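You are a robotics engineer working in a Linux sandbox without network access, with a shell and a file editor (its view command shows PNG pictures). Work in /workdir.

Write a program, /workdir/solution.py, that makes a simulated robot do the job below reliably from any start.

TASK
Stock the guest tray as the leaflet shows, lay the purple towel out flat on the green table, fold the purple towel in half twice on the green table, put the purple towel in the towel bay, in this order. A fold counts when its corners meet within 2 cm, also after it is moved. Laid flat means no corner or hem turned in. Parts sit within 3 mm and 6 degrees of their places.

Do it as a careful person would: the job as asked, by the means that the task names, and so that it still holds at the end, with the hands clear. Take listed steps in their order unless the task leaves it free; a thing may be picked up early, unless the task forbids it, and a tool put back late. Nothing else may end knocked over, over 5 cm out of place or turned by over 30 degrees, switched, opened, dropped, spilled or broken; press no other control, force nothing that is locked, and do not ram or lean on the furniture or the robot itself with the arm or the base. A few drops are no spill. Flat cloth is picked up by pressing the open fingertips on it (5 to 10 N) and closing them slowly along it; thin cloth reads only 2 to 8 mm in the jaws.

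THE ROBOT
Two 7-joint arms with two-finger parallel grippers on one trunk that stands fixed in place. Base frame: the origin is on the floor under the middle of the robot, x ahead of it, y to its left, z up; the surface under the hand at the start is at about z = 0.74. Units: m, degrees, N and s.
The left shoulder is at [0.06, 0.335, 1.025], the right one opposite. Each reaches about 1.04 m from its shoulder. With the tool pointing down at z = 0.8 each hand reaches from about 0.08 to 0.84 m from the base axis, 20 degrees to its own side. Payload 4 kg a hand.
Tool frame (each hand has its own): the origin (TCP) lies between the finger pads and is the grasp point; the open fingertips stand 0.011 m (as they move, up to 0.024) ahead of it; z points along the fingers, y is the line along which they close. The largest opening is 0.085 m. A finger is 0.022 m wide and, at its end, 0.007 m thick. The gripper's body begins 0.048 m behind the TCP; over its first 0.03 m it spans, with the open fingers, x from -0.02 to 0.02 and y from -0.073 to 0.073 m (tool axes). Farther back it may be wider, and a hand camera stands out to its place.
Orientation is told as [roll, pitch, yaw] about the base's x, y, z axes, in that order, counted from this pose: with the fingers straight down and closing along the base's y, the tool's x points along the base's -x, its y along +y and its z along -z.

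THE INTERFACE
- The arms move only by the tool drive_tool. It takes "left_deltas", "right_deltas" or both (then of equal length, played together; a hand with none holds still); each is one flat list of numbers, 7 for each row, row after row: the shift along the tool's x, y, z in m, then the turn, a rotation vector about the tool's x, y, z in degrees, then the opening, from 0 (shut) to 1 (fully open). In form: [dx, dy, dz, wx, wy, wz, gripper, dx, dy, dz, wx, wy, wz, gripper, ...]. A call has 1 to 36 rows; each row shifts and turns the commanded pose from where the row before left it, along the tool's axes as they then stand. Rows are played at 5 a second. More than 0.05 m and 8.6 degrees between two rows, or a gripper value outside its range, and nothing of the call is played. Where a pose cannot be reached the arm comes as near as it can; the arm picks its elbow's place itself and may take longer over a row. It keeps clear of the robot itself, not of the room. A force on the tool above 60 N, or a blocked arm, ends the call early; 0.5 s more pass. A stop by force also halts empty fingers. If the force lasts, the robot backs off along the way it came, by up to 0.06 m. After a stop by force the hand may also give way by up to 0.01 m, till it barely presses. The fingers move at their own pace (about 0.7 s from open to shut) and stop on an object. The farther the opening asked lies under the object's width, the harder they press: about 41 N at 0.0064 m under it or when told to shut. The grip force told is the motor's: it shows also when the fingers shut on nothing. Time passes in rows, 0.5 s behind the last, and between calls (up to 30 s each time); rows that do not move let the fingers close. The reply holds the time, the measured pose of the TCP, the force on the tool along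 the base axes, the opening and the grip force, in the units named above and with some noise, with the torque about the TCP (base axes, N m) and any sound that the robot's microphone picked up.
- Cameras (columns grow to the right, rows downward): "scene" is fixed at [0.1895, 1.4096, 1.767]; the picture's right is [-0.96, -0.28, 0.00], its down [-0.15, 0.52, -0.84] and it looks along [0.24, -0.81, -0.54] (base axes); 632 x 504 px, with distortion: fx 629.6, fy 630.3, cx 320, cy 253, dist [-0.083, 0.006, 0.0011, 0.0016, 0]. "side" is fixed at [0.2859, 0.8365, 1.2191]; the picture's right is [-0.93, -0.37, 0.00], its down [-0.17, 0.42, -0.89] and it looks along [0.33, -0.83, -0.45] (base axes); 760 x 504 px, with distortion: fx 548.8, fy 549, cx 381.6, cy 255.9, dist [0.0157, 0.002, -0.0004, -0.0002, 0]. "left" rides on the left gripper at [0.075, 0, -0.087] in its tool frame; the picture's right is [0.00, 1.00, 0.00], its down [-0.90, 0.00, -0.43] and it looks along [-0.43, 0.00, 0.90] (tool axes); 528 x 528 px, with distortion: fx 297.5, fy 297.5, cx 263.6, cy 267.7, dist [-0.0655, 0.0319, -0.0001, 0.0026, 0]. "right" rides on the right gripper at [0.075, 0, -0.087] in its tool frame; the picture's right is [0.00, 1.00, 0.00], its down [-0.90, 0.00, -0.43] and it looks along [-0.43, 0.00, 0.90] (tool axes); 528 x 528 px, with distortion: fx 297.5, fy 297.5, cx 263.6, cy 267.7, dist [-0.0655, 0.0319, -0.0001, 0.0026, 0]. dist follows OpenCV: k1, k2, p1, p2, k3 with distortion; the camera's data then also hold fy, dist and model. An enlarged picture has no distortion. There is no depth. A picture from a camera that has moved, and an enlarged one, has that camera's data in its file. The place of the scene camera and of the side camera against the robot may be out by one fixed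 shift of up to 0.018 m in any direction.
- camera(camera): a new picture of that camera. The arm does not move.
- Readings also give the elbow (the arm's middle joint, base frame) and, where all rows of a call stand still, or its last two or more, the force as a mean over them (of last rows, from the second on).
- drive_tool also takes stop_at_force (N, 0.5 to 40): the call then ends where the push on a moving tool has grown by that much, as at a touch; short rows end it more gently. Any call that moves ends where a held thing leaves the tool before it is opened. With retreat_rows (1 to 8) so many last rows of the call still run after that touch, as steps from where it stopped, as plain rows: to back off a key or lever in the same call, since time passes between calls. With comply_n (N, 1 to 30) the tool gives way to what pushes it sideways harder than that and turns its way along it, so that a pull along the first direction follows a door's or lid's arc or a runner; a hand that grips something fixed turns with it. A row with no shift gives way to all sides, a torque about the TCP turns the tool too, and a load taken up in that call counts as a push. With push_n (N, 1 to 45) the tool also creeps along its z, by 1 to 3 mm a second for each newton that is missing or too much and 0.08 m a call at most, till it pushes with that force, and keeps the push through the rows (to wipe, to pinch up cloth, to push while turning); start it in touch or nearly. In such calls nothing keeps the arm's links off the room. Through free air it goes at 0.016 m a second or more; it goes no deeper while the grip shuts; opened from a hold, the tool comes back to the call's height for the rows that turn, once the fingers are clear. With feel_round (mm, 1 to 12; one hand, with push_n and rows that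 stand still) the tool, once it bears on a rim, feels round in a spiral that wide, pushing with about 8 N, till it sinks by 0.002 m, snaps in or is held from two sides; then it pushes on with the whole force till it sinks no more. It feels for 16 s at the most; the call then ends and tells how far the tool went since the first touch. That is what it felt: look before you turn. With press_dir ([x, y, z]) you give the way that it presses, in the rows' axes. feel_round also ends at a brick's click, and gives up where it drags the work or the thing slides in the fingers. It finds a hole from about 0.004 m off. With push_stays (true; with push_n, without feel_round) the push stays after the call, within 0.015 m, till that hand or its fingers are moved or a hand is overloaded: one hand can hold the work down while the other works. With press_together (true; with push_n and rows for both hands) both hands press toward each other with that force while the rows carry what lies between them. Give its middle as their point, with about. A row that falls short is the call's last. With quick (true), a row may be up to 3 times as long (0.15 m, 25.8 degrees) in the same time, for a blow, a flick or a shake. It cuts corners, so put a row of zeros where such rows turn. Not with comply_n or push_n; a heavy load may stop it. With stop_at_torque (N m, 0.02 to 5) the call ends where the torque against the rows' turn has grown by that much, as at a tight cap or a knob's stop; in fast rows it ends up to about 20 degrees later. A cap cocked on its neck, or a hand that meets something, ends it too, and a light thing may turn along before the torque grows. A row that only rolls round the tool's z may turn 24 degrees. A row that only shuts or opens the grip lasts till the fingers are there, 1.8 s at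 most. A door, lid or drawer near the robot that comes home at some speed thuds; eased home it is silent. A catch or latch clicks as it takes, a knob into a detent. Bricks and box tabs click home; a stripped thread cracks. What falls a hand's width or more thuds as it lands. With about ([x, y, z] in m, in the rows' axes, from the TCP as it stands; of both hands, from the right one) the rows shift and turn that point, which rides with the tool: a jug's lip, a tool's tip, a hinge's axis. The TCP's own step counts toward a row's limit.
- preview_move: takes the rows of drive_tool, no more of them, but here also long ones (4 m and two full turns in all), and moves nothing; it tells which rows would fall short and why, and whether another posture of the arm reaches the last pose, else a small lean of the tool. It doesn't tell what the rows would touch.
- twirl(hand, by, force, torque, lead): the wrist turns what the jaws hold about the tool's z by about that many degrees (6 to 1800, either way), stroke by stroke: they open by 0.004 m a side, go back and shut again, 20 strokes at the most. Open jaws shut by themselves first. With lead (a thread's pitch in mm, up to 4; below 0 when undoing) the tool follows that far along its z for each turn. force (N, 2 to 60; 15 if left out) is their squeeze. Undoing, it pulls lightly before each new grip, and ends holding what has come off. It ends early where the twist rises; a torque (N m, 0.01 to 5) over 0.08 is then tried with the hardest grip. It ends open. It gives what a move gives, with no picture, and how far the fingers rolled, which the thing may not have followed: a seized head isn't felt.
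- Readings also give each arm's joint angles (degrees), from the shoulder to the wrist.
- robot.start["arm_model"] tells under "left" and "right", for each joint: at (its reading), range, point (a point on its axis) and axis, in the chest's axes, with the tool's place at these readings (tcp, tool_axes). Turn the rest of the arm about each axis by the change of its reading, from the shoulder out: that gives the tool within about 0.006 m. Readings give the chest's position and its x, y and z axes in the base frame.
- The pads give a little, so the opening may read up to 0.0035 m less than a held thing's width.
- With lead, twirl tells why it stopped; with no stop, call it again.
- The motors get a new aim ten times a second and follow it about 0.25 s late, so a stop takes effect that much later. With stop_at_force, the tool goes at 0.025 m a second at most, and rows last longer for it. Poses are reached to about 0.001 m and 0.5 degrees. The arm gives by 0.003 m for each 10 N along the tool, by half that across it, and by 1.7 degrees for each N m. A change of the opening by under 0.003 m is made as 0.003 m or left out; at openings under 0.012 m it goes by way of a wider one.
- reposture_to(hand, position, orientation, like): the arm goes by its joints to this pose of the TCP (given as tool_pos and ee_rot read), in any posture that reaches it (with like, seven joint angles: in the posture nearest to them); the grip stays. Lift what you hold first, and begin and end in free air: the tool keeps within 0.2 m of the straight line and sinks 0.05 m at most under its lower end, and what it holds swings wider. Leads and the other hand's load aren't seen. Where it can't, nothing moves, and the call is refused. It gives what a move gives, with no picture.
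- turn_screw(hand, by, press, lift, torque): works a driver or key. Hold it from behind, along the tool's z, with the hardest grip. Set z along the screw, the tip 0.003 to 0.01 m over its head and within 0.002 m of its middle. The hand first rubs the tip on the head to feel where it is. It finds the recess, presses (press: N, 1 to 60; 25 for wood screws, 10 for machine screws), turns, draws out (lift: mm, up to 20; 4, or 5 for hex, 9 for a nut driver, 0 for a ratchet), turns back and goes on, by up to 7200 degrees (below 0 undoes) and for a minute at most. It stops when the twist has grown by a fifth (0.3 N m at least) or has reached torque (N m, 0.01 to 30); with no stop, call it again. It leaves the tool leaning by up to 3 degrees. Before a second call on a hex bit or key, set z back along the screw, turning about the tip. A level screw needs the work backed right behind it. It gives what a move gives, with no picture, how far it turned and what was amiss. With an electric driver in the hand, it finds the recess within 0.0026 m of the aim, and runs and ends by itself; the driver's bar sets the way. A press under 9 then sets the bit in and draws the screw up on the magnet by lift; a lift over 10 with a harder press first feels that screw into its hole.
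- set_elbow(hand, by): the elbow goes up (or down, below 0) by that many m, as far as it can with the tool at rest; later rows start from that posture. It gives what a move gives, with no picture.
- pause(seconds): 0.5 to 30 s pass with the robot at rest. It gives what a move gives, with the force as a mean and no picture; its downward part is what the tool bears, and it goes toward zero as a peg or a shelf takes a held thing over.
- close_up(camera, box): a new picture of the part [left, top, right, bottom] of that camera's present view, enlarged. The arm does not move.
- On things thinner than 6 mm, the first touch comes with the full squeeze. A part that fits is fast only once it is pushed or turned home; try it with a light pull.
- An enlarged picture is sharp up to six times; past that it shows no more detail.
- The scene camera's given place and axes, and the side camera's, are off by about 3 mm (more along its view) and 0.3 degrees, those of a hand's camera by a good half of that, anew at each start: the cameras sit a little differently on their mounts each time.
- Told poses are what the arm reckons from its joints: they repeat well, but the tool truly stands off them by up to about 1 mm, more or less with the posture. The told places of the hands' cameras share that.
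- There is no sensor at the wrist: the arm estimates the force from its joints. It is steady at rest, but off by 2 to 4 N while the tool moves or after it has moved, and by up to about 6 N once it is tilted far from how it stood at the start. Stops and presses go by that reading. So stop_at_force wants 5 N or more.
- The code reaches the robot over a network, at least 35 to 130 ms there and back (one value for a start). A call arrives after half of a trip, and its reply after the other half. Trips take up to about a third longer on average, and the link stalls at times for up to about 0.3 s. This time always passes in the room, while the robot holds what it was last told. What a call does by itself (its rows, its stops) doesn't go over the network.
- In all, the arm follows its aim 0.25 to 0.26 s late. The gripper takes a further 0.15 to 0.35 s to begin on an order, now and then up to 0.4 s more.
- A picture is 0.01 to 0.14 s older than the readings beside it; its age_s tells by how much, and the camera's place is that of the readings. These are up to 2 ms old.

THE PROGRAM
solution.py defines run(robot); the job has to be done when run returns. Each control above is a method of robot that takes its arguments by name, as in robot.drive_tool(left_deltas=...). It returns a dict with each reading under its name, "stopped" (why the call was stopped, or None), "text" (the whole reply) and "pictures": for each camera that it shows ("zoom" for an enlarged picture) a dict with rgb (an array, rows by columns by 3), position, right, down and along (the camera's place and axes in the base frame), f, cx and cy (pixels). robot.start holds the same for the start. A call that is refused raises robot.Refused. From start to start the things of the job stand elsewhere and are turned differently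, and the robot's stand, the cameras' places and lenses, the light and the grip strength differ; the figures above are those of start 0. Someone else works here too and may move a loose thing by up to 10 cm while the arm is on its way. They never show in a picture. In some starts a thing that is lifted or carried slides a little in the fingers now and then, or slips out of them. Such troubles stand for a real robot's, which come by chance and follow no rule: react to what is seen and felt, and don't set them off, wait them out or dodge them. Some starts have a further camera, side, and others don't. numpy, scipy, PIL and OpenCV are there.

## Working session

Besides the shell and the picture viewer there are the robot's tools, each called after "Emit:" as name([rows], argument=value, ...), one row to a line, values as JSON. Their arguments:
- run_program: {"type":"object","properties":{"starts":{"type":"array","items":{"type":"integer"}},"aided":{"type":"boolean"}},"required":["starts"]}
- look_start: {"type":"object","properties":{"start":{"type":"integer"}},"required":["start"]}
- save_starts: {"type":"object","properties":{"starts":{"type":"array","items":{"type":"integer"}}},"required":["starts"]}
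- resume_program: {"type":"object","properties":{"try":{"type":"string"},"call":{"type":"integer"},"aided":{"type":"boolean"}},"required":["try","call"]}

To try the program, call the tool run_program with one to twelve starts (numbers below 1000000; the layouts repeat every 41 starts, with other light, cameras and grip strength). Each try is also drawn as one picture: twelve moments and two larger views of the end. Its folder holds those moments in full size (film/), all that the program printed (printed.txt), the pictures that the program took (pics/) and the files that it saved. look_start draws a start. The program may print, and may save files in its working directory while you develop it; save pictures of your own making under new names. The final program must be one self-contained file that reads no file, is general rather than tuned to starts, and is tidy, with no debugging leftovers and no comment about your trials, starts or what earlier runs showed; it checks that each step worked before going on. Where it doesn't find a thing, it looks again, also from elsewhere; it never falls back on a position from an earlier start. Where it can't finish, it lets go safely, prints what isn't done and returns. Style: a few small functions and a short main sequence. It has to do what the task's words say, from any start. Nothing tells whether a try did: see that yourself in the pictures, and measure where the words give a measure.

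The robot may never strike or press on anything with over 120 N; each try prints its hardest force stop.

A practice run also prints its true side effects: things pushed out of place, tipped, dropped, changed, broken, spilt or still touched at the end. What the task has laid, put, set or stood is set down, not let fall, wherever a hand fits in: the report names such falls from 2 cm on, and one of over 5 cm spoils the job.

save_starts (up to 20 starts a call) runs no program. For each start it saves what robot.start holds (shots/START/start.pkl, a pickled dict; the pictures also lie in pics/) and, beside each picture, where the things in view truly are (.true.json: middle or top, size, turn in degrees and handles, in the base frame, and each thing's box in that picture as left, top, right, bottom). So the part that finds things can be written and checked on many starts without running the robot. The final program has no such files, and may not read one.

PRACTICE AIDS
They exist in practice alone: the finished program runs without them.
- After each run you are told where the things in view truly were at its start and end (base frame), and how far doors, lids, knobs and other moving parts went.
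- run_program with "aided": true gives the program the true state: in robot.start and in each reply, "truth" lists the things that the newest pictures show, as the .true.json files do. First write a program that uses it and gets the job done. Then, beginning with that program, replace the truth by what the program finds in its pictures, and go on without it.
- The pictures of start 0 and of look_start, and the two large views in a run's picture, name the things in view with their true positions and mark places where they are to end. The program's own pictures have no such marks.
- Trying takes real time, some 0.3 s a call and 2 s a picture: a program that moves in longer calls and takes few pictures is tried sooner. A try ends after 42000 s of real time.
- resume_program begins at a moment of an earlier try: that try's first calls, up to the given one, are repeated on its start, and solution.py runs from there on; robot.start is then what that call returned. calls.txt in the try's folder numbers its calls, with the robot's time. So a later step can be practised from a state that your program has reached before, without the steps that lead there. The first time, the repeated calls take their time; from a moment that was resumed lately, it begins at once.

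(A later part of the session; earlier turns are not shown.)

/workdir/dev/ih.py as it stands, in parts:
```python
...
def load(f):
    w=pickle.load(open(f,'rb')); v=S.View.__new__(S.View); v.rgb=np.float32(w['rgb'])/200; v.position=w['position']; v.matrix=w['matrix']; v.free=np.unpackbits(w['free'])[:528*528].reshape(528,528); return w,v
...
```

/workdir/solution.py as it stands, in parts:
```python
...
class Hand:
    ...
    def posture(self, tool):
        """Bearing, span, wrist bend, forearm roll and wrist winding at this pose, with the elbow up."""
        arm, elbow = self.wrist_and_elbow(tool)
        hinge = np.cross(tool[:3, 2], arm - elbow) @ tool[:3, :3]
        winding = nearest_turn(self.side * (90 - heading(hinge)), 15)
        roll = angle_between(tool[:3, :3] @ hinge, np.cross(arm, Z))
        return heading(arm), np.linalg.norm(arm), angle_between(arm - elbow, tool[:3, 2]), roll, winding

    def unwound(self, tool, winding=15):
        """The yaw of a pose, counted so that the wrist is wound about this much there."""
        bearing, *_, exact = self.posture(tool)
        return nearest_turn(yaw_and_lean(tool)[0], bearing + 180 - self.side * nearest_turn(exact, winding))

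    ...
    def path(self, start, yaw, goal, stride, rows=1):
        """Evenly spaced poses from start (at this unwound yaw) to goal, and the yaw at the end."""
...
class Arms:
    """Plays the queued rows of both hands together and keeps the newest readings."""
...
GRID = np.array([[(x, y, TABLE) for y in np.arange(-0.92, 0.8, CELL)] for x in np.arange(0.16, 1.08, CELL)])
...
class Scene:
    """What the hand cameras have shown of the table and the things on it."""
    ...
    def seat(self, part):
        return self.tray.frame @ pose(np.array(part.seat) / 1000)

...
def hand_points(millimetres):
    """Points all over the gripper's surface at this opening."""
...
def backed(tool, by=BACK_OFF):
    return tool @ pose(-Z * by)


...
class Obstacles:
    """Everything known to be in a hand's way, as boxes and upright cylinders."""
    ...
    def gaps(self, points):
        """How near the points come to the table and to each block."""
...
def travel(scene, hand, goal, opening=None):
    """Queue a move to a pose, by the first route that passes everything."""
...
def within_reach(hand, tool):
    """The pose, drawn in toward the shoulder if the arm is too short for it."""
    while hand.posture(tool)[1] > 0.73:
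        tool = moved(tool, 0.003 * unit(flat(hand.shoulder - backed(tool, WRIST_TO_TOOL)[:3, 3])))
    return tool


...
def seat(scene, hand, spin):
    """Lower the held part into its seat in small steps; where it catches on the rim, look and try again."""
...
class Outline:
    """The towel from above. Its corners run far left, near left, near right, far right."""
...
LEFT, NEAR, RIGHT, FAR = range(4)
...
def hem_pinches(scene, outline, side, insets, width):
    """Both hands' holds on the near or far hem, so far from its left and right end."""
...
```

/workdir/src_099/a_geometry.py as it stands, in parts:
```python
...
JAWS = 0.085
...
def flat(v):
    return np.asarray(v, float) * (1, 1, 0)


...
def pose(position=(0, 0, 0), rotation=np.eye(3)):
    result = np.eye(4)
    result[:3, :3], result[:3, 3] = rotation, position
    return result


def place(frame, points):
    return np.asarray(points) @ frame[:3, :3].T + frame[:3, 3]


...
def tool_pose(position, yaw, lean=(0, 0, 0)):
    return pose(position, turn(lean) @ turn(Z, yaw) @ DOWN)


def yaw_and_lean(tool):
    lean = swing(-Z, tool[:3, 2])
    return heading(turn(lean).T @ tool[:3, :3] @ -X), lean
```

View /workdir/runs/099_start1095/film.png

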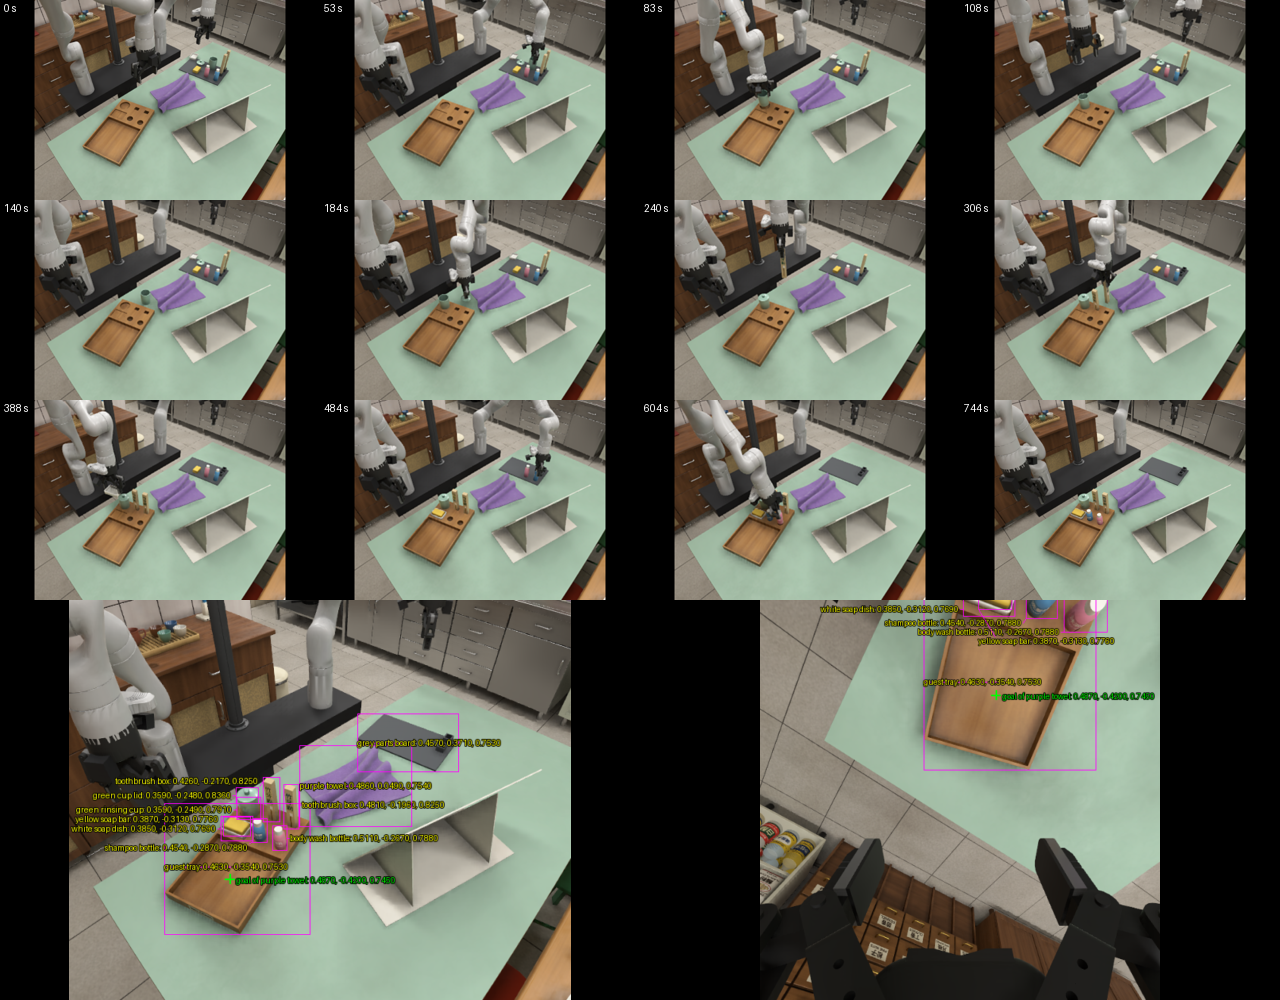

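```bash
cd /workdir && sed -n 300,326p runs/099_start1095/calls.txt; cat src/e_scene.py
```

```text
300 586.6 s drive_tool
301 588.4 s drive_tool
302 596.4 s drive_tool
303 600.9 s drive_tool
304 600.9 s camera
305 602.1 s drive_tool
306 602.2 s camera
307 603.1 s drive_tool
308 603.9 s drive_tool
309 607.6 s drive_tool
310 608.7 s drive_tool
311 609.9 s drive_tool
312 609.9 s camera
313 612.1 s drive_tool
314 612.2 s camera
315 619.7 s drive_tool
316 619.8 s camera
317 619.8 s camera
318 622.6 s drive_tool
319 623.9 s drive_tool
320 625.0 s drive_tool
321 626.0 s set_elbow
322 627.0 s drive_tool
323 628.1 s drive_tool
324 630.4 s drive_tool
325 633.7 s drive_tool
326 637.1 s set_elbow

# ---------------------------------------------------------------- the scene

@dataclass(eq=False)
class Thing:
    name: str
    shape: Shape
    frame: np.ndarray = None  # where it was last seen
    lost: bool = True

    @property
    def middle(self):
        return place(self.frame, self.shape.middle)

    def covers(self, points):
        """Whether points lie within its footprint."""
        if self.frame is None:
            return np.zeros(points.shape[:-1], bool)
        return (abs(place(inverse(self.frame), points)) < self.shape.size / 2)[..., :2].all(-1)


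@dataclass(eq=False)
class Part(Thing):
    seat: tuple = None  # where it belongs, in the tray's frame (mm)
    rim: float = TRAY_TOP  # the height at which it enters its seat (mm)
    pinch: float = 0  # how high above its foot the fingertips end (mm)
    width: float = None  # what the jaws close on, if it is round (mm)
    seated: bool = False
    fell_at: np.ndarray = None  # where it slipped out of the fingers
    missed_at: tuple = ()  # where it seemed to be, but was not to be had

    @property
    def depth(self):
        """How far it goes into its seat."""
        return (self.rim - self.seat[2]) / 1000

    @property
    def deep(self):
        """Whether its seat holds it upright; in a shallow one it can lie cocked."""
        return self.depth > 0.01

    def missed(self, why):
        """Note that it is not to be had where it seemed to be."""
        self.lost, self.missed_at = True, (*self.missed_at, self.middle)
        return Trouble(why)


def parts_in_order():
    """The leaflet's steps."""
    return [Part('cup', CUP, seat=(*CUP_HOLE, 14), pinch=52, width=56),
            Part('lid', LID, seat=(*CUP_HOLE, 83), rim=89, pinch=15.5, width=15),
            *[Part('toothbrush box', BOX, seat=(*slot, 5), pinch=126) for slot in BOX_SLOTS],
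            Part('soap dish', DISH, seat=(*DISH_RECESS, 21), pinch=9),
            Part('soap', SOAP, seat=(*DISH_RECESS, 24), rim=39, pinch=16),
            Part('shampoo', BLUE_BOTTLE, seat=(*BOTTLE_HOLES[0], 5), pinch=50, width=30),
            Part('body wash', PINK_BOTTLE, seat=(*BOTTLE_HOLES[1], 5), pinch=50, width=30)]


def attitudes(shape):
    """(odds, rotations, height of the floor) for the ways in which a part may stand, lie or lean, likeliest first."""
    ways = [(1, [np.eye(3)]), (0.9, shape.sides), (0.75, [turn(X, 180)])]
    ways += [(0.75, [turn(axis, tilt) for axis in ((Y, X) if shape.symmetry else (Y,))]) for tilt in (35, 60, 120)]
    floors = [(1, 0.005), (0.95, 0.025), (0.85, 0.015)]
    return sorted([(odds * less, tips, floor) for odds, tips in ways for less, floor in floors], key=by_score, reverse=True)


LOOKOUTS = [((0.41, 0.14), (0.41, -0.2)), ((0.61, 0.28), (0.63, -0.36)), ((0.45, 0.38), (0.48, -0.52))]
PARKING = {'left': (0.45, 0.38), 'right': (0.48, -0.52)}
TOUR_SHIFTS = [(0, 0), (0, -0.03), (0.02, -0.08), (-0.03, 0.07)]
LEVEL = (20, 20, 1, 0.2, 0.2, 5)
LOOSE = (10, 10, 4, 8, 8, 15)


class Scene:
    """What the hand cameras have shown of the table and the things on it."""

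    def __init__(self, arms):
        self.arms = arms
        self.tray, self.board, self.leaflet = Thing('tray', TRAY), Thing('board', BOARD), Thing('leaflet', LEAFLET)
        self.parts = parts_in_order()
        self.holders = []
        self.mounts, self.balances = {}, {}
        self.table = self.bare = self.towel = np.zeros(GRID.shape[:2], bool)
        self.tours, self.hem = 0, None

    def shoot(self, hand):
        picture = self.arms.call('camera', camera=hand.name)['pictures'][hand.name]
        hand.resume()
        return picture, hand.aim, min(hand.reading('width'), JAWS)

    def look(self, hand):
        return View(*self.shoot(hand), self.mounts[hand], self.balances[hand])

    def lookout(self, hand, spot, height=1.1):
        """A pose from which the hand's camera looks out over the table."""
        point = np.array([*spot, height])
        return tool_pose(point, heading(point - hand.shoulder) + 30 * hand.side)

    def tour(self):
        """Pictures from all lookouts, taken from somewhat other places on each tour."""
        shift = TOUR_SHIFTS[self.tours % len(TOUR_SHIFTS)]
        self.tours += 1
        shots = {hand: [] for hand in self.arms.hands}
        for spots in LOOKOUTS:
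            for hand, spot in sorted(zip(self.arms.hands, spots), key=lambda pair: pair[0].side * pair[0].aim[1, 3]):
                travel(self, hand, self.lookout(hand, np.add(spot, shift)), JAWS).play()
            for hand in self.arms.hands:
                shots[hand].append(self.shoot(hand))
        return shots

    def settle_in(self):
        """Take a known posture, calibrate both cameras and find everything."""
        for hand, spot in zip(self.arms.hands, LOOKOUTS[0]):
            hand.reposture(self.lookout(hand, spot))
        shots = self.tour()
        for hand, taken in shots.items():
            self.mounts[hand] = camera_mount(taken)
            table = np.median([View(*shot, self.mounts[hand]).table_colour() for shot in taken], axis=0)
            self.balances[hand] = np.array([0.6, 0.75, 0.66]) / table
        self.survey(shots)
        self.holders = [Thing('holder', HOLDER, part.frame) for part in self.parts if part.shape is BOX and not part.lost]

    def survey(self, shots):
        """Find everything in the pictures of a tour."""
        views = [View(*shot, self.mounts[hand], self.balances[hand]) for hand in shots for shot in shots[hand]]
        self.map_table(views)
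        for thing in (self.tray, self.board):
            self.update(thing, views)
        if self.leaflet.lost:
            self.find_leaflet(views)
        for part in sorted(self.parts, key=lambda part: part.lost):
            if part.seated:
                part.frame = pose(self.seat(part)[:3, 3], part.frame[:3, :3])
            else:
                self.update(part, views)

    def seat(self, part):
        return self.tray.frame @ pose(np.array(part.seat) / 1000)

    @property
    def bay(self):
        return self.tray.frame @ pose(np.array([*BAY, 5]) / 1000)

    def map_table(self, views):
        """Renew, where these views show it, the maps of the table top, its bare parts and the towel."""
        seen = np.any([view.sees(GRID) for view in views], axis=0)
        green = overhead(views, [view.coloured(TABLE_COLOUR) for view in views], GRID) > 0.3
        purple = overhead(views, [view.coloured(TOWEL_COLOUR) for view in views], GRID + 0.01 * Z) > 0.4
        if not self.table.any():
            hull = cv2.convexHull(cv2.findNonZero(np.uint8(largest(green))))
            self.table = cv2.fillConvexPoly(np.uint8(self.table), hull, 1) > 0
        self.bare = np.where(seen, green, self.bare) & self.table
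        self.towel = largest(np.where(seen, purple, self.towel) & self.table)

    def find_leaflet(self, views):
        """Its foot is a line of its width, facing the robot, behind which the map of the table turns white."""
        white = overhead(views, [view.coloured(LEAFLET.colour) for view in views], GRID)
        foot = (np.outer(np.linspace(-0.5, 0.5, 43), X) - Y / 2) * LEAFLET.size
        middles, best = GRID[::2, ::2][(self.table & (GRID[..., 0] > 0.55))[::2, ::2]], (0, None)
        for yaw in range(-130, -49, 2):
            behind, before = (on_grid(white, middles[:, None] + (foot + Y * by) @ turn(Z, yaw).T) for by in (0.009, -0.009))
            step = (behind - before).mean(1)
            best = max(best, (step.max(), pose(middles[step.argmax()], turn(Z, yaw))), key=by_score)
        note('leaflet', round(best[0], 2), best[1] is not None and show(best[1]))  #dev
        if best[0] > LIKELY:
            self.leaflet.frame, self.leaflet.lost = match(LEAFLET, [best[1]], views, 0.008, LEVEL)[1], False

    def others(self, part):
        """The parts that this one must not be taken for."""
        return [other for other in self.parts
                if other is not part and not other.lost and {other.shape, part.shape} != {DISH, SOAP}]

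    def sightings(self, thing, views):
        """Matches for the tray or the board: first where it was, then farther off."""
        shape = thing.shape
        if thing.frame is None:
            yield max(search(shape, views, self.table, np.eye(3), TABLE, LEVEL, 3), key=by_score, default=(0, None))
        else:
            views = [view.without(part for part in self.parts if part.seated) for view in views]
            yield match(shape, [thing.frame], views, 0.01, LEVEL)
            yield match(shape, rocked(shape, thing.frame, np.outer(range(-45, 46, 5), Z)), views, 0.13, LEVEL)

    def whereabouts(self, part):
        """For each cell of the table, how readily the part is believed to be there (0 to 1)."""
        odds = ndimage.binary_dilation(self.table, iterations=3) & ~self.leaflet.covers(GRID)
        odds = odds & (np.minimum(*(away_from(hand.shoulder) for hand in self.arms.hands)) < 0.88)
        if part.fell_at is not None:
            odds = odds * (0.75 + 0.25 / (1 + (away_from(part.fell_at) / 0.22) ** 4))
        for spot in part.missed_at:
            odds = odds * np.where(away_from(spot) < 0.03, 0.88, 1)
        return np.float32(odds)

    def find_part(self, part, views):
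        """The best match for a part. Its score favours the place where the part was, and the likelier attitudes."""
        shape, others, zone = part.shape, self.others(part), self.whereabouts(part)
        shun = [other.middle for other in others]

        def weighed(score, frame):
            return frame is not None and score * on_grid(zone, place(frame, shape.middle)[None])[0], frame

        best = 0, None
        if not part.lost:
            score, frame = match(shape.lit(part.frame), [part.frame], views, 0.012, LOOSE, shun)
            best = score * (1.25 if score > 0.55 else 1), frame
        if shape is LID and part.fell_at is not None:
            score, frame = match(shape, [self.seat(part) @ pose(Z * rise) for rise in (0, 0.005)], views, 0.015, LOOSE)
            best = max(best, weighed(0.9 * score * (score > 0.62), frame), key=by_score)
        views = [view.without(others) for view in views]
        for odds, tips, floor in attitudes(shape):
            if best[0] < min(SURE, 0.82 * odds):
                found = zip(*(search(shape, views, zone ** 4, tip, TABLE + floor, LOOSE, 8, shun) for tip in tips))
                score, frame = best_of(max((weighed(*each) for each in rivals), key=by_score) for rivals in found)
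                best = max(best, (odds * score, frame), key=by_score)
        return best

    def update(self, thing, views):
        """Find a thing in these views. One that is out of their sight stays as it was known."""
        if thing.frame is not None and not thing.lost:
            points = place(thing.frame, thing.shape.points)
            if max(view.sees(points).mean() for view in views) < 0.7:
                return
        score, frame = self.find_part(thing, views) if isinstance(thing, Part) else best_of(self.sightings(thing, views))
        note('update', thing.name, round(score, 2), frame is not None and show(frame))  #dev
        thing.lost = score < LIKELY
        if not thing.lost:
            thing.frame = by_print(thing.shape, frame, views) if lies(frame) else frame


def largest(mask, weights=1):
    labels, _ = ndimage.label(ndimage.binary_opening(mask))
    return labels == 1 + np.argmax(np.bincount(labels.ravel(), (mask * weights).ravel(), minlength=2)[1:])
```

View /workdir/runs/099_start1088/film.png

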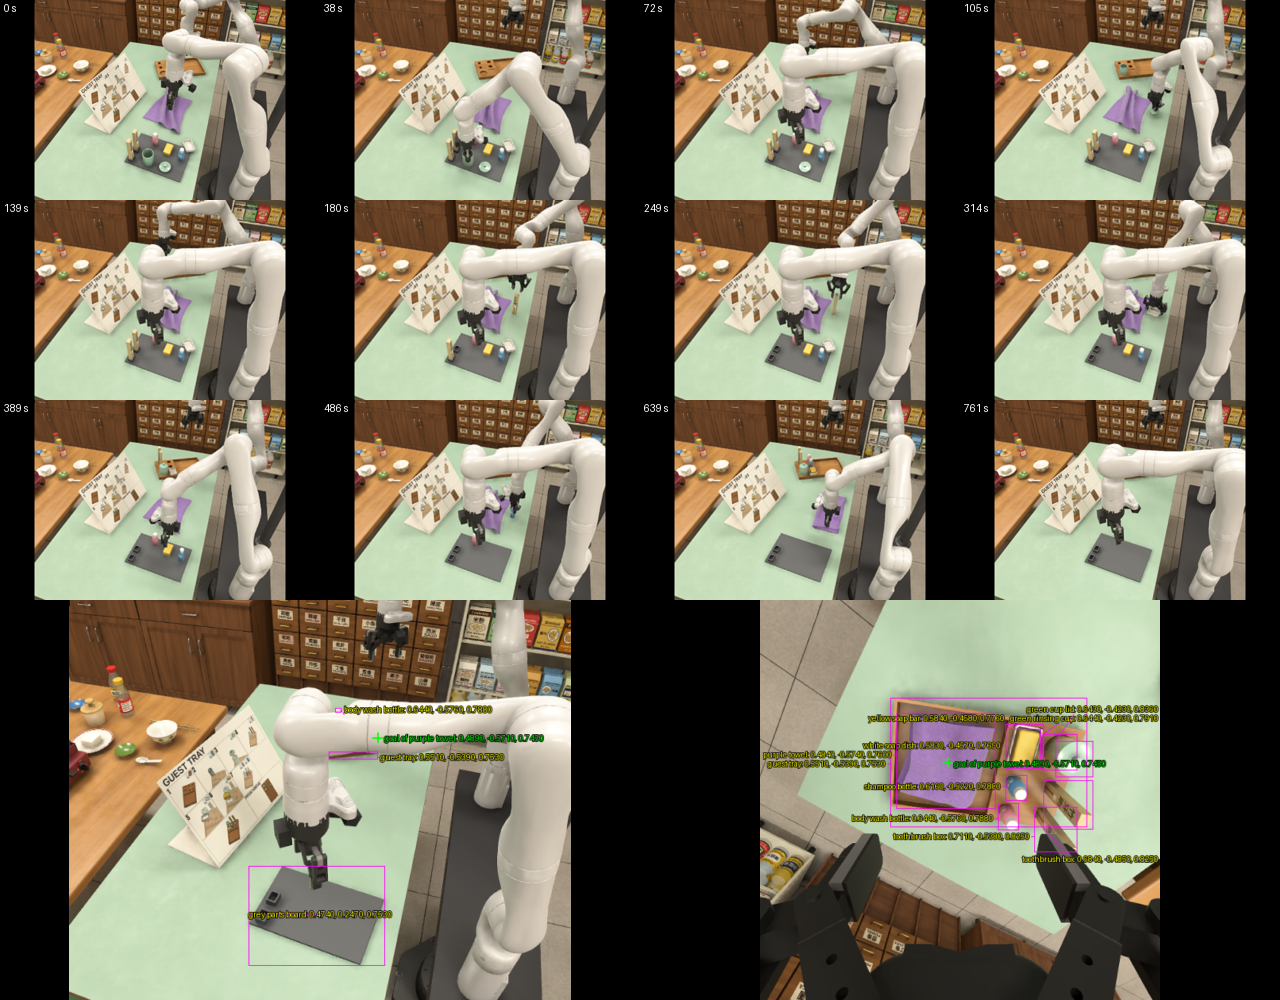

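```bash
cd /workdir && tail -90 runs/099_start1088/calls.txt | awk '{printf "%s %s %s; ", $1,$2,$4}'; echo; ls runs/099_start1088/pics | tail -50 | grep png | tr '\n' ' '; cd dev && python3 -c "from mkvar import *; mk(dict(TOWEL, attempts=2), {}, {})"
```

```text
289 565.3 camera; 290 571.2 drive_tool; 291 571.2 camera; 292 571.3 camera; 293 573.6 drive_tool; 294 574.8 drive_tool; 295 578.5 drive_tool; 296 582.2 drive_tool; 297 586.1 drive_tool; 298 588.1 drive_tool; 299 588.2 camera; 300 588.2 camera; 301 590.9 drive_tool; 302 592.2 drive_tool; 303 595.9 drive_tool; 304 603.8 drive_tool; 305 606.4 drive_tool; 306 610.3 drive_tool; 307 612.3 drive_tool; 308 612.4 camera; 309 612.4 camera; 310 614.9 drive_tool; 311 614.9 camera; 312 616.9 drive_tool; 313 620.6 drive_tool; 314 625.1 drive_tool; 315 629.2 drive_tool; 316 631.5 drive_tool; 317 631.5 camera; 318 631.6 camera; 319 632.8 drive_tool; 320 632.9 camera; 321 632.9 camera; 322 635.4 drive_tool; 323 638.5 drive_tool; 324 640.6 set_elbow; 325 640.6 camera; 326 641.8 drive_tool; 327 645.5 drive_tool; 328 649.6 drive_tool; 329 653.6 drive_tool; 330 658.2 drive_tool; 331 659.8 drive_tool; 332 661.9 set_elbow; 333 662.0 camera; 334 665.0 drive_tool; 335 665.0 camera; 336 665.1 camera; 337 666.5 drive_tool; 338 666.5 camera; 339 666.6 camera; 340 669.5 drive_tool; 341 672.9 drive_tool; 342 673.0 camera; 343 674.1 drive_tool; 344 677.9 drive_tool; 345 681.0 drive_tool; 346 684.5 drive_tool; 347 684.5 camera; 348 684.6 camera; 349 687.5 drive_tool; 350 690.9 drive_tool; 351 691.0 camera; 352 692.1 drive_tool; 353 695.9 drive_tool; 354 699.2 drive_tool; 355 702.6 drive_tool; 356 702.7 camera; 357 702.8 camera; 358 705.7 drive_tool; 359 709.3 drive_tool; 360 709.3 camera; 361 710.5 drive_tool; 362 714.3 drive_tool; 363 717.2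 drive_tool; 364 724.6 drive_tool; 365 728.1 drive_tool; 366 731.1 drive_tool; 367 737.6 drive_tool; 368 737.7 camera; 369 741.2 drive_tool; 370 741.3 camera; 371 745.3 drive_tool; 372 746.4 drive_tool; 373 752.8 drive_tool; 374 756.8 drive_tool; 375 756.8 camera; 376 757.6 drive_tool; 377 758.8 drive_tool; 378 761.3 drive_tool; 
340_left.png 341_right.png 350_left.png 351_right.png 353_right.png 359_left.png 360_right.png 362_left.png 363_right.png 368_left.png 376_right.png 378_left.png 379_right.png 381_left.png 382_right.png 386_right.png 391_left.png 392_right.png 395_right.png 400_left.png 401_right.png 405_right.png 413_right.png 415_right.png 421_right.png 2248 solution.py
```

```bash
cd /workdir && python3 - <<'EOF'
import cv2,numpy as np,json
d='runs/099_start1088/pics/'
names=['362_left','363_right','381_left','382_right','386_right','391_left','392_right','400_left','401_right','413_right','415_right','421_right']
ims=[]
for n in names:
    im=cv2.imread(d+n+'.png'); j=json.load(open(d+n+'.json'))
    b,g,r=[im[...,i].astype(int) for i in range(3)]
    m=(b>g+20)&(r>g+5); ys,xs=np.nonzero(m); cx,cy=np.median(xs),np.median(ys); h=max(np.percentile(abs(xs-cx),97),np.percentile(abs(ys-cy),97))*1.25
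    M=np.float32([[200/h,0,200-cx*200/h],[0,200/h,200-cy*200/h]]); o=cv2.warpAffine(im,M,(400,400),flags=cv2.INTER_CUBIC); cv2.putText(o,n,(4,14),0,0.5,(255,255,255),1); ims.append(o)
cv2.imwrite('view/c.png',np.vstack([np.hstack(ims[i:i+4]) for i in range(0,12,4)]))
EOF
```

```text
(no output)
```

View /workdir/view/c.png

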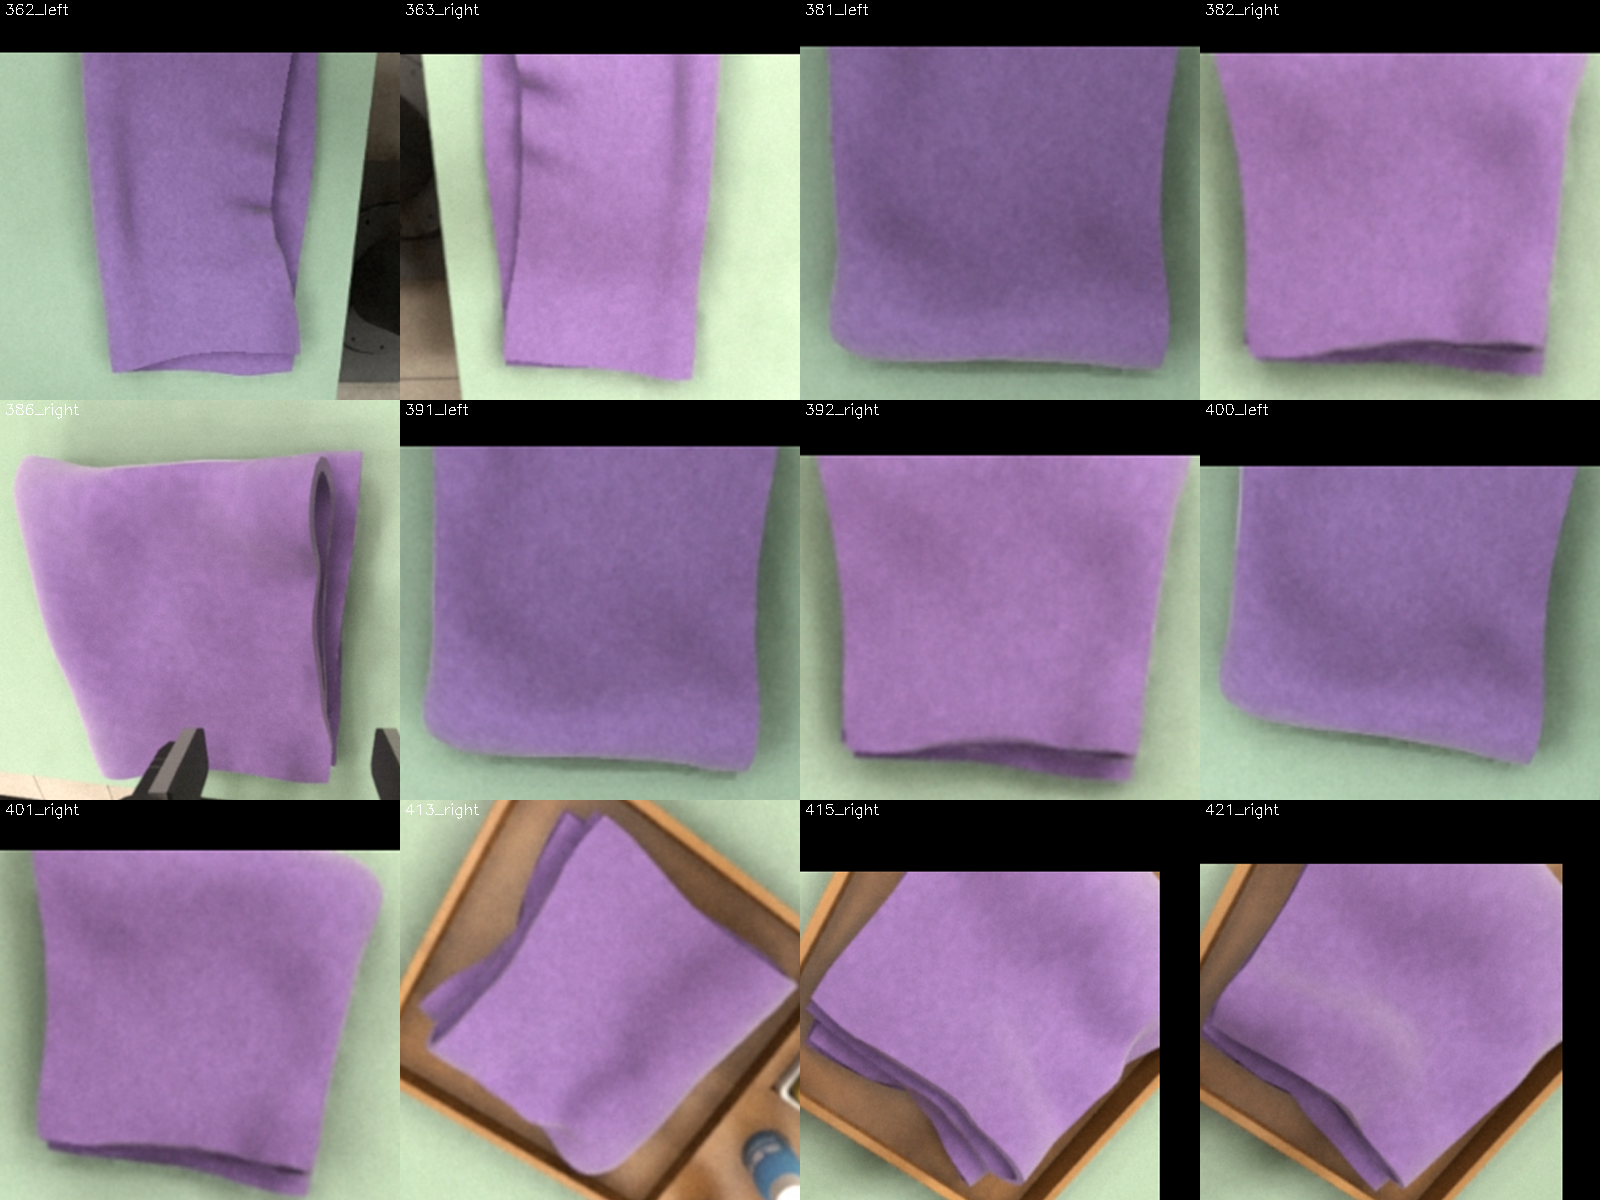

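Emit:
resume_program(try="099_start1095", call=314, aided=true)

```text
start 1095: the program ran to its end; ended at 802 s after 77 calls; force stops 0; side effects: none; picture: runs/100_start1095/film.png
truly, at the start (base frame, m): guest tray middle [0.461, -0.354, 0.753], turned 20.0 degrees; green rinsing cup middle [0.483, 0.431, 0.784], turned -80.0 degrees; green cup lid middle [0.394, 0.416, 0.761], turned -80.0 degrees; shampoo bottle middle [0.581, 0.331, 0.79], turned -80.0 degrees; body wash bottle middle [0.512, 0.319, 0.79], turned -80.0 degrees; white soap dish middle [0.308, 0.445, 0.756], turned -72.0 degrees; yellow soap bar middle [0.43, 0.321, 0.759], turned -80.0 degrees; toothbrush box middle [0.563, 0.465, 0.827], turned -80.0 degrees; toothbrush box middle [0.573, 0.406, 0.827], turned -80.0 degrees; purple towel middle [0.486, 0.049, 0.754], its own corners [[0.629, 0.153, 0.743], [0.392, 0.234, 0.744], [0.355, -0.055, 0.743], [0.544, -0.134, 0.758]], 63% lying open; green table top [0.67, 0.05, 0.74], turned -90.0 degrees; towel bay top [0.485, -0.42, 0.745], turned 20.0 degrees; grey parts board middle [0.457, 0.371, 0.753], turned -80.0 degrees; leaflet middle [0.807, -0.011, 0.873], turned -106.0 degrees
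truly, at the end (base frame, m): guest tray middle [0.463, -0.354, 0.753], turned 20.0 degrees; green rinsing cup middle [0.359, -0.249, 0.791], turned -89.0 degrees; green cup lid middle [0.359, -0.248, 0.836], turned -88.0 degrees; shampoo bottle middle [0.454, -0.287, 0.788], turned 21.0 degrees; body wash bottle middle [0.511, -0.267, 0.788], turned 18.0 degrees; white soap dish middle [0.385, -0.312, 0.769], turned 20.0 degrees; yellow soap bar middle [0.387, -0.313, 0.776], turned -160.0 degrees; toothbrush box middle [0.426, -0.217, 0.825], turned -159.0 degrees; toothbrush box middle [0.481, -0.196, 0.825], turned -160.0 degrees; purple towel middle [0.489, -0.428, 0.759], its own corners [[0.442, -0.525, 0.759], [0.442, -0.52, 0.765], [0.441, -0.524, 0.748], [0.444, -0.527, 0.753]], 27% lying open; green table top [0.67, 0.05, 0.74], turned -90.0 degrees; towel bay top [0.487, -0.42, 0.745], turned 20.0 degrees; grey parts board middle [0.457, 0.371, 0.753], turned -80.0 degrees
truly, parts that move: brown carton left bottom flap turns from 90 (shut) to 0 (open) degrees: 0 at the start, 0 to 0 on the way, 0 at the end; brown carton front bottom flap turns from 90 (shut) to 0 (open) degrees: 0 at the start, 0 to 0 on the way, 0 at the end; brown carton back bottom flap turns from 90 (shut) to 0 (open) degrees: 0 at the start, 0 to 0 on the way, 0 at the end
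```

```bash
cd /workdir && cut -c1-260 runs/100_start1095/log.txt | head -60; python3 - <<'EOF'
import json,glob
for f in sorted(glob.glob('/workdir/runs/099_start1095/pics/*.json'))[-46:-30]:
    j=json.load(open(f)); print(f.split('/')[-1], [round(x,3) for x in j['position']], [round(x,2) for x in j['along']])
EOF
```

```text
[14 641 842] update tray 0.81 [ 462.3 -354.4  739.7] yaw 20.1 tilt 0.1
[14 641 844] update board 0.92 [458.1 371.5 738.4] yaw 99.5 tilt 0.1
[14 641 845] leaflet 0.96 [808.  -8. 740.] yaw -106.0 tilt 0.0
[14 641 862] update cup 0.64 [ 357.  -249.4  819. ] yaw 1.0 tilt 162.2
[14 641 926] update lid 0.41 [744.1 175.3 768.1] yaw -22.1 tilt 126.9
[14 641 939] update toothbrush box 0.72 [ 484.5 -197.6  746.3] yaw 19.1 tilt 1.6
[14 641 940] update toothbrush box 0.76 [ 428.3 -219.1  745.6] yaw 20.9 tilt 1.3
[14 641 977] update soap dish 0.57 [469.4 753.2 774.4] yaw 78.4 tilt 55.5
[14 641 977] update soap 0.77 [ 386.2 -316.1  749.3] yaw 16.9 tilt 13.7
[14 641 979] update shampoo 0.7 [ 458.3 -290.8  746.5] yaw -0.0 tilt 4.4
[14 641 982] update body wash 0.65 [ 509.5 -266.   746.4] yaw 0.5 tilt 1.0
[17 674 1015] TOWEL look [[630, 154], [394, 233], [354, -53], [536, -141]] [249 289 202 308] 0.0596
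[17 674 1015]    true [[629, 153, 743], [392, 234, 744], [355, -55, 743], [543, -134, 758]] 0.63 0.783
[17 674 1015] flat spot 0.0321 [472.  72. 740.] yaw 5.0 tilt 0.0
[20 681 1041] TOWEL pinched [('left', 0.0045, 'G43.1', [-2.6, 1.1, 6.1], array([0.4362, 0.1661, 0.7674]), np.float64(0.0428), [27.5, 37.0, 4.3, 118.0, -3.5, 20.7, 76.8]), ('right', 0.0067, 'G9.3', [-4.7, -0.9, 7.6], array([ 0.397 , -0.0442,  0.766 ]), np.float
[20 681 1041]    true [[629, 153, 743], [410, 222, 744], [396, -61, 744], [544, -133, 758]] 0.58 0.782
[21 684 1058] TOWEL laid 
[21 684 1058]    true [[627, 157, 743], [319, 205, 743], [377, -91, 754], [543, -130, 761]] 0.74 0.78
[22 688 1067] TOWEL let go 
[22 688 1067]    true [[627, 157, 743], [314, 212, 743], [348, -98, 743], [543, -130, 761]] 0.79 0.78
[25 690 1071] TOWEL look [[628, 158], [317, 213], [348, -97], [546, -135]] [315 311 201 304] 0.0757
[25 690 1071]    true [[627, 157, 743], [314, 212, 743], [348, -98, 743], [543, -130, 761]] 0.79 0.78
[25 690 1071] flat spot 0.0321 [472.  72. 740.] yaw 5.0 tilt 0.0
[28 698 1093] TOWEL pinched [('left', 0.0061, 'G26.3', [0.0, 2.6, 7.4], array([0.3626, 0.1991, 0.7692]), np.float64(0.0475), [30.4, 32.1, 6.4, 133.2, -4.6, 10.1, 63.7]), ('right', 0.0058, 'G8.4', [-3.3, 1.2, 6.3], array([ 0.388 , -0.0744,  0.7666]), np.float64
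[28 698 1093]    true [[626, 159, 743], [360, 218, 753], [390, -93, 746], [545, -130, 761]] 0.7 0.779
[30 708 1141] TOWEL laid 
[30 708 1141]    true [[618, 248, 743], [348, 219, 760], [377, -94, 757], [648, -67, 744]] 0.92 0.775
[31 712 1151] TOWEL let go 
[31 712 1151]    true [[618, 248, 743], [307, 214, 745], [333, -98, 743], [648, -67, 744]] 1.0 0.75
[34 714 1155] TOWEL look [[619, 249], [308, 215], [333, -96], [648, -65]] [312 311 316 314] 0.0966
[34 714 1155]    true [[618, 248, 743], [307, 214, 745], [333, -98, 743], [648, -67, 744]] 1.0 0.75
[36 716 1158] shown 312 1.0
[38 722 1180] TOWEL pinched [('left', 0.0061, 'G7.1', [2.1, 0.1, 7.8], array([0.5785, 0.2305, 0.7693]), np.float64(0.0446), [18.4, 50.7, 14.8, 83.5, -15.7, 52.5, 86.7]), ('right', 0.0045, 'G43.2', [0.2, -0.3, 7.3], array([ 0.6036, -0.055 ,  0.7675]), np.float6
[38 722 1180]    true [[577, 242, 748], [307, 214, 746], [334, -99, 743], [605, -70, 752]] 0.91 0.768
[39 725 1197] TOWEL turned 
[39 725 1197]    true [[352, 201, 761], [307, 214, 746], [334, -99, 743], [377, -93, 767]] 0.5 0.783
[40 729 1207] TOWEL let go 
[40 729 1207]    true [[309, 201, 763], [307, 215, 748], [333, -100, 743], [334, -96, 758]] 0.52 0.763
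[46 732 1213] TOWEL look [[462, 225], [310, 214], [331, -97], [488, -95]] [152 311 156 321] 0.0481
[46 732 1213]    true [[309, 201, 763], [307, 215, 748], [333, -100, 743], [334, -96, 758]] 0.52 0.763
[46 732 1213] AIM [[307, 215, 740], [333, -100, 740], [374, 218, 740], [400, -52, 740]] right 1
[49 738 1219] shown 396 0.94
[51 743 1241] TOWEL pinched [('right', 0.009, 'G17.7', [-0.7, 2.2, 6.5], array([0.3777, 0.1775, 0.7691]), np.float64(0.0444), [62.4, 61.0, 4.2, 58.5, 2.1, 68.7, -56.4])]
[51 743 1241]    true [[309, 184, 772], [330, 210, 743], [333, -99, 743], [334, -95, 758]] 0.49 0.775
[52 747 1265] TOWEL turned 
[52 747 1265]    true [[333, -79, 796], [345, -25, 768], [333, -100, 743], [332, -95, 755]] 0.26 0.81
[53 751 1278] TOWEL let go 
[53 751 1278]    true [[334, -105, 752], [333, -100, 761], [333, -99, 743], [331, -96, 748]] 0.27 0.777
[55 757 1284] tray 0.78 [ 462.4 -354.7  739.2] yaw 20.0 tilt 0.1 moved [1, -3]
[61 761 1291] TOWEL look [[475, 56], [317, 55], [331, -102], [487, -92]] [157 158 156 148] 0.0239
[61 761 1291]    true [[334, -105, 752], [333, -100, 761], [333, -99, 743], [331, -96, 748]] 0.27 0.777
[61 761 1291] stow options [-0.9982, -0.9939, -0.9921, -0.9975, 0.0063, 0.0084, 0.0138, 0.0148] [[0, 9], [0, 9], [0, 9], [0, -24], [0, -24]]
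[64 767 1297] shown 536 1.0
[66 772 1323] TOWEL pinched [('right', 0.0128, 'G38.8', [-0.9, -0.2, 7.8], array([ 0.3808, -0.0463,  0.7768]), np.float64(0.0606), [20.9, 38.2, -9.8, 120.0, -42.2, 18.8, 16.8])]
[66 772 1323]    true [[335, -66, 772], [333, -50, 808], [335, -65, 753], [332, -63, 767]] 0.22 0.808
[67 775 1343] TOWEL lifted 
[67 775 1343]    true [[326, 36, 905], [324, 61, 940], [324, 36, 884], [322, 38, 899]] 0.12 0.94
[68 782 1396] TOWEL over 
[68 782 1396]    true [[402, -364, 917], [390, -340, 946], [399, -366, 891], [399, -365, 905]] 0.1 0.946
[69 786 1436] TOWEL in (0.0115, 33.6, [-0.1, -1.4, 1.3])
271_right.json [0.412, -0.381, 0.92] [-0.16, 0.4, -0.9]
273_right.json [0.41, -0.381, 0.914] [-0.14, 0.39, -0.91]
279_right.json [0.411, -0.379, 0.955] [-0.15, 0.38, -0.91]
281_right.json [0.346, -0.404, 0.995] [-0.15, 0.38, -0.91]
285_left.json [0.526, 0.278, 0.973] [0.32, 0.29, -0.9]
291_left.json [0.337, -0.147, 0.92] [0.41, 0.12, -0.9]
298_right.json [0.334, -0.143, 0.966] [0.41, 0.11, -0.9]
300_right.json [0.332, -0.112, 0.965] [0.43, -0.07, -0.9]
307_right.json [0.476, -0.354, 0.946] [-0.14, 0.4, -0.91]
309_right.json [0.479, -0.357, 0.934] [-0.16, 0.41, -0.9]
315_right.json [0.481, -0.356, 0.971] [-0.16, 0.4, -0.9]
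317_right.json [0.415, -0.381, 1.01] [-0.16, 0.4, -0.9]
322_left.json [0.45, 0.276, 0.973] [0.36, 0.24, -0.9]
327_left.json [0.354, -0.179, 0.923] [0.31, 0.31, -0.9]
334_right.json [0.386, -0.197, 0.965] [0.11, 0.42, -0.9]
337_right.json [0.314, -0.052, 0.942] [0.51, -0.4, -0.76]
```

```bash
cd /workdir && ls runs/100_start1095/*.pkl && ls dev | tr '\n' ' ' && grep -l "s%03d\|'things'" dev/*.py | head
```

```text
runs/100_start1095/c074.pkl
runs/100_start1095/s014.pkl
runs/100_start1095/w017.pkl
runs/100_start1095/w025.pkl
runs/100_start1095/w034.pkl
runs/100_start1095/w046.pkl
runs/100_start1095/w061.pkl
runs/100_start1095/w072.pkl
b1.py ba.py bg.py ck.py col.py common.py cv.py cv1.py cv2_.py dc.py e099.py e1.py e10.py e11.py e12.py e13.py e14.py e15.py e16.py e2.py e20.py e21.py e3.py e4.py e5.py e53.py e53b.py e54.py e55.py e56.py e57.py e6.py e60.py e61.py e69.py e7.py e8.py e9.py e92.py e96.py e98.py exp_base.py ext.py f1.py f2.py f3.py f4.py fb.py fl.py g2.py h_towel_old.py ih.py ks.py kv.py labels.pkl last.py lc.pkl lc.py lc2.py lc3.py lc4.py lf.py lf2.py lf3.py lf4.py lf5.py lib.py ll.sh lw.py mkexp.py mkres.py mkvar.py mv.py nl.py nl2.py nl3.py nl4.py oh.py outl.pkl ov.py ps.py pw.py r57.py r65.py r68.py rims.pkl rp.py rs.py s1.py sg.py sh.sh sk.py sp.py st.py st2.py st3.py st4.py sub.py t1.py t10.py t11.py t12.py t13.py t14.py t15.py t16.py t17.py t18.py t19.py t2.py t20.py t21.py t22.py t23.py t24.py t25.py t26.py t27.py t28.py t29.py t3.py t30.py t31.py t32.py t33.py t34.py t35.py t36.py t37.py t38.py t39.py t4.py t40.py t41.py t42.py t43.py t44.py t45.py t46.py t47.py t48.py t49.py t5.py t50.py t51.py t52.py t53.py t54.py t55.py t56.py t6.py t60.py t61.py t62.py t63.py t64.py t7.py t70.py t71.py t72.py t73.py t74.py t75.py t8.py t80.py t81.py t82.py t83.py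 t84.py t9.py tg.py tl.sh ts.py tx.py tz.py un.py var.py x_box.py xl.sh y_exp_023.py y_exp_033.py y_rel.py y_trial_old.py zc.py zr.py dev/common.py
dev/lf.py
dev/lf2.py
dev/lf3.py
dev/lf4.py
dev/lib.py
dev/mkexp.py
dev/mkres.py
```

```bash
cd /workdir && ./build.sh final && cat > dev/r100.py <<'EOF'
import sys,pickle,types,numpy as np
sys.path.insert(0,'/workdir')
import solution as S
from solution import *
d=pickle.load(open('/workdir/runs/100_start1095/s014.pkl','rb'))
class R: start=d['latest']
scene=Scene(Arms(R))
for t,(n,f,l,s) in zip([scene.tray,scene.board,scene.leaflet],d['things']): t.frame,t.lost=f,l
for p in scene.parts: p.frame,p.lost,p.seated=scene.seat(p),False,True
scene.table,scene.bare,scene.towel=[np.unpackbits(m)[:GRID.shape[0]*GRID.shape[1]].reshape(GRID.shape[:2])>0 for m in d['maps']]
w=pickle.load(open('/workdir/runs/100_start1095/w017.pkl','rb'))
c=np.array([[630,154,740],[394,233,740],[354,-53,740],[536,-141,740]])/1000
rim=np.vstack([np.linspace(c[i],c[(i+1)%4],200) for i in range(4)])
o=Outline(c,0.06,rim)
middle=GRID[scene.towel].mean(0)
for h in scene.arms.hands:
    h.aim=within_reach(h,tool_pose(flat(middle)+(0,0.145*h.side,1.06),90*h.side)); h.yaw=h.unwound(h.aim); h.opening=JAWS
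ps=hem_pinches(scene,o,NEAR,(0.06,0.014),0.047)
for p in ps:
    h=p.hand; a=h.aim.copy(); go=h.go
    def spy(goal,*k,_go=go,**kw): print(h.name,'corner',np.round(goal[:3,3],3),round(yaw_and_lean(goal)[0])); return _go(goal,*k,**kw)
    h.go=spy
    travel(scene,h,backed(p.start,0.06),p.width)
    ob=Obstacles(scene,towel=True); print(len(h.rows),np.round(ob.gaps(place(backed(p.start,0.06),hand_points(85))),3),np.round(ob.gaps(place(p.start,hand_points(47))),3))
    for r in h.rows:
        a=a@pose(r[:3],Rotation.from_rotvec(r[3:6],degrees=True).as_matrix()); print('   ',np.round(a[:3,3],3),np.round(h.posture(a),2))
EOF
python3 dev/r100.py; sed -n 1,108p src/a_geometry.py | grep -n "def tool_pose" -A8; grep -n "def hand_blocks" -A16 src/*.py
```

```text
2076 solution.py
left corner [0.4   0.172 0.822] 82
7 [0.068 0.034] [0.    0.063 0.   ]
    [0.47  0.195 1.02 ] [-18.95   0.53  71.75   0.12  72.34]
    [0.456 0.19  0.981] [-20.27   0.49  63.4    0.29  72.26]
    [0.442 0.185 0.941] [-21.69   0.46  54.94   0.53  71.99]
    [0.428 0.181 0.901] [-23.22   0.43  46.27   0.89  71.49]
    [0.414 0.176 0.862] [-24.86   0.4   37.32   1.46  70.64]
    [0.4   0.172 0.822] [-26.63   0.37  28.06   2.49  69.17]
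    [0.4   0.172 0.822] [-26.63   0.37  28.06   2.49  69.17]
right corner [ 0.37  -0.041  0.822] -98
7 [0.068 0.119 0.111 0.111 0.116 0.117 0.028] [0.    0.127 0.11  0.125 0.129 0.124 0.109 0.112 0.114 0.116 0.   ]
    [ 0.466 -0.082  1.02 ] [32.18  0.56 74.83  0.41 56.39]
    [ 0.446 -0.074  0.981] [34.57  0.53 66.71  0.9  52.43]
    [ 0.427 -0.066  0.941] [37.1   0.5  58.72  1.51 48.15]
    [ 0.408 -0.058  0.901] [39.78  0.47 50.8   2.33 43.46]
    [ 0.389 -0.049  0.862] [42.61  0.45 42.94  3.46 38.27]
    [ 0.37  -0.041  0.822] [45.58  0.43 35.18  5.11 32.34]
    [ 0.37  -0.041  0.822] [45.58  0.43 35.18  5.11 32.34]
101:def tool_pose(position, yaw, lean=(0, 0, 0)):
102-    return pose(position, turn(lean) @ turn(Z, yaw) @ DOWN)
103-
104-
105-def yaw_and_lean(tool):
106-    lean = swing(-Z, tool[:3, 2])
107-    return heading(turn(lean).T @ tool[:3, :3] @ -X), lean
108-
src/c_shapes.py:100:def hand_blocks(width):
src/c_shapes.py-101-    """Boxes (low corner, high corner) in the tool frame that hold the gripper at this opening."""
src/c_shapes.py-102-    inner, tip = width * 500, tip_ahead(width) * 1000
src/c_shapes.py-103-    finger = [((-8, inner, tip - 8), (8, inner + 7, tip)),
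src/c_shapes.py-104-              ((-11, inner, tip - 38), (11, inner + 7, tip - 3)),
src/c_shapes.py-105-              ((-8, inner, tip - 38), (8, inner + 13, tip - 8)),
src/c_shapes.py-106-              ((-18, max(inner - 1, 0), tip - 60), (18, inner + 31, tip - 38)),
src/c_shapes.py-107-              ((-20, 0, -100), (20, 64 + inner / 4.5, -48))]
src/c_shapes.py-108-    mirrored = [((a[0], -b[1], a[2]), (b[0], -a[1], b[2])) for a, b in finger]
src/c_shapes.py-109-    behind = [((-55, -38, -125), (38, 38, -80)), ((38, -24, -122), (102, 24, -82)),
src/c_shapes.py-110-              ((-47, -47, -300), (47, 47, -125)), ((47, -45, -170), (82, 45, -138))]
src/c_shapes.py-111-    return np.array(finger + mirrored + behind) / 1000
src/c_shapes.py-112-
```

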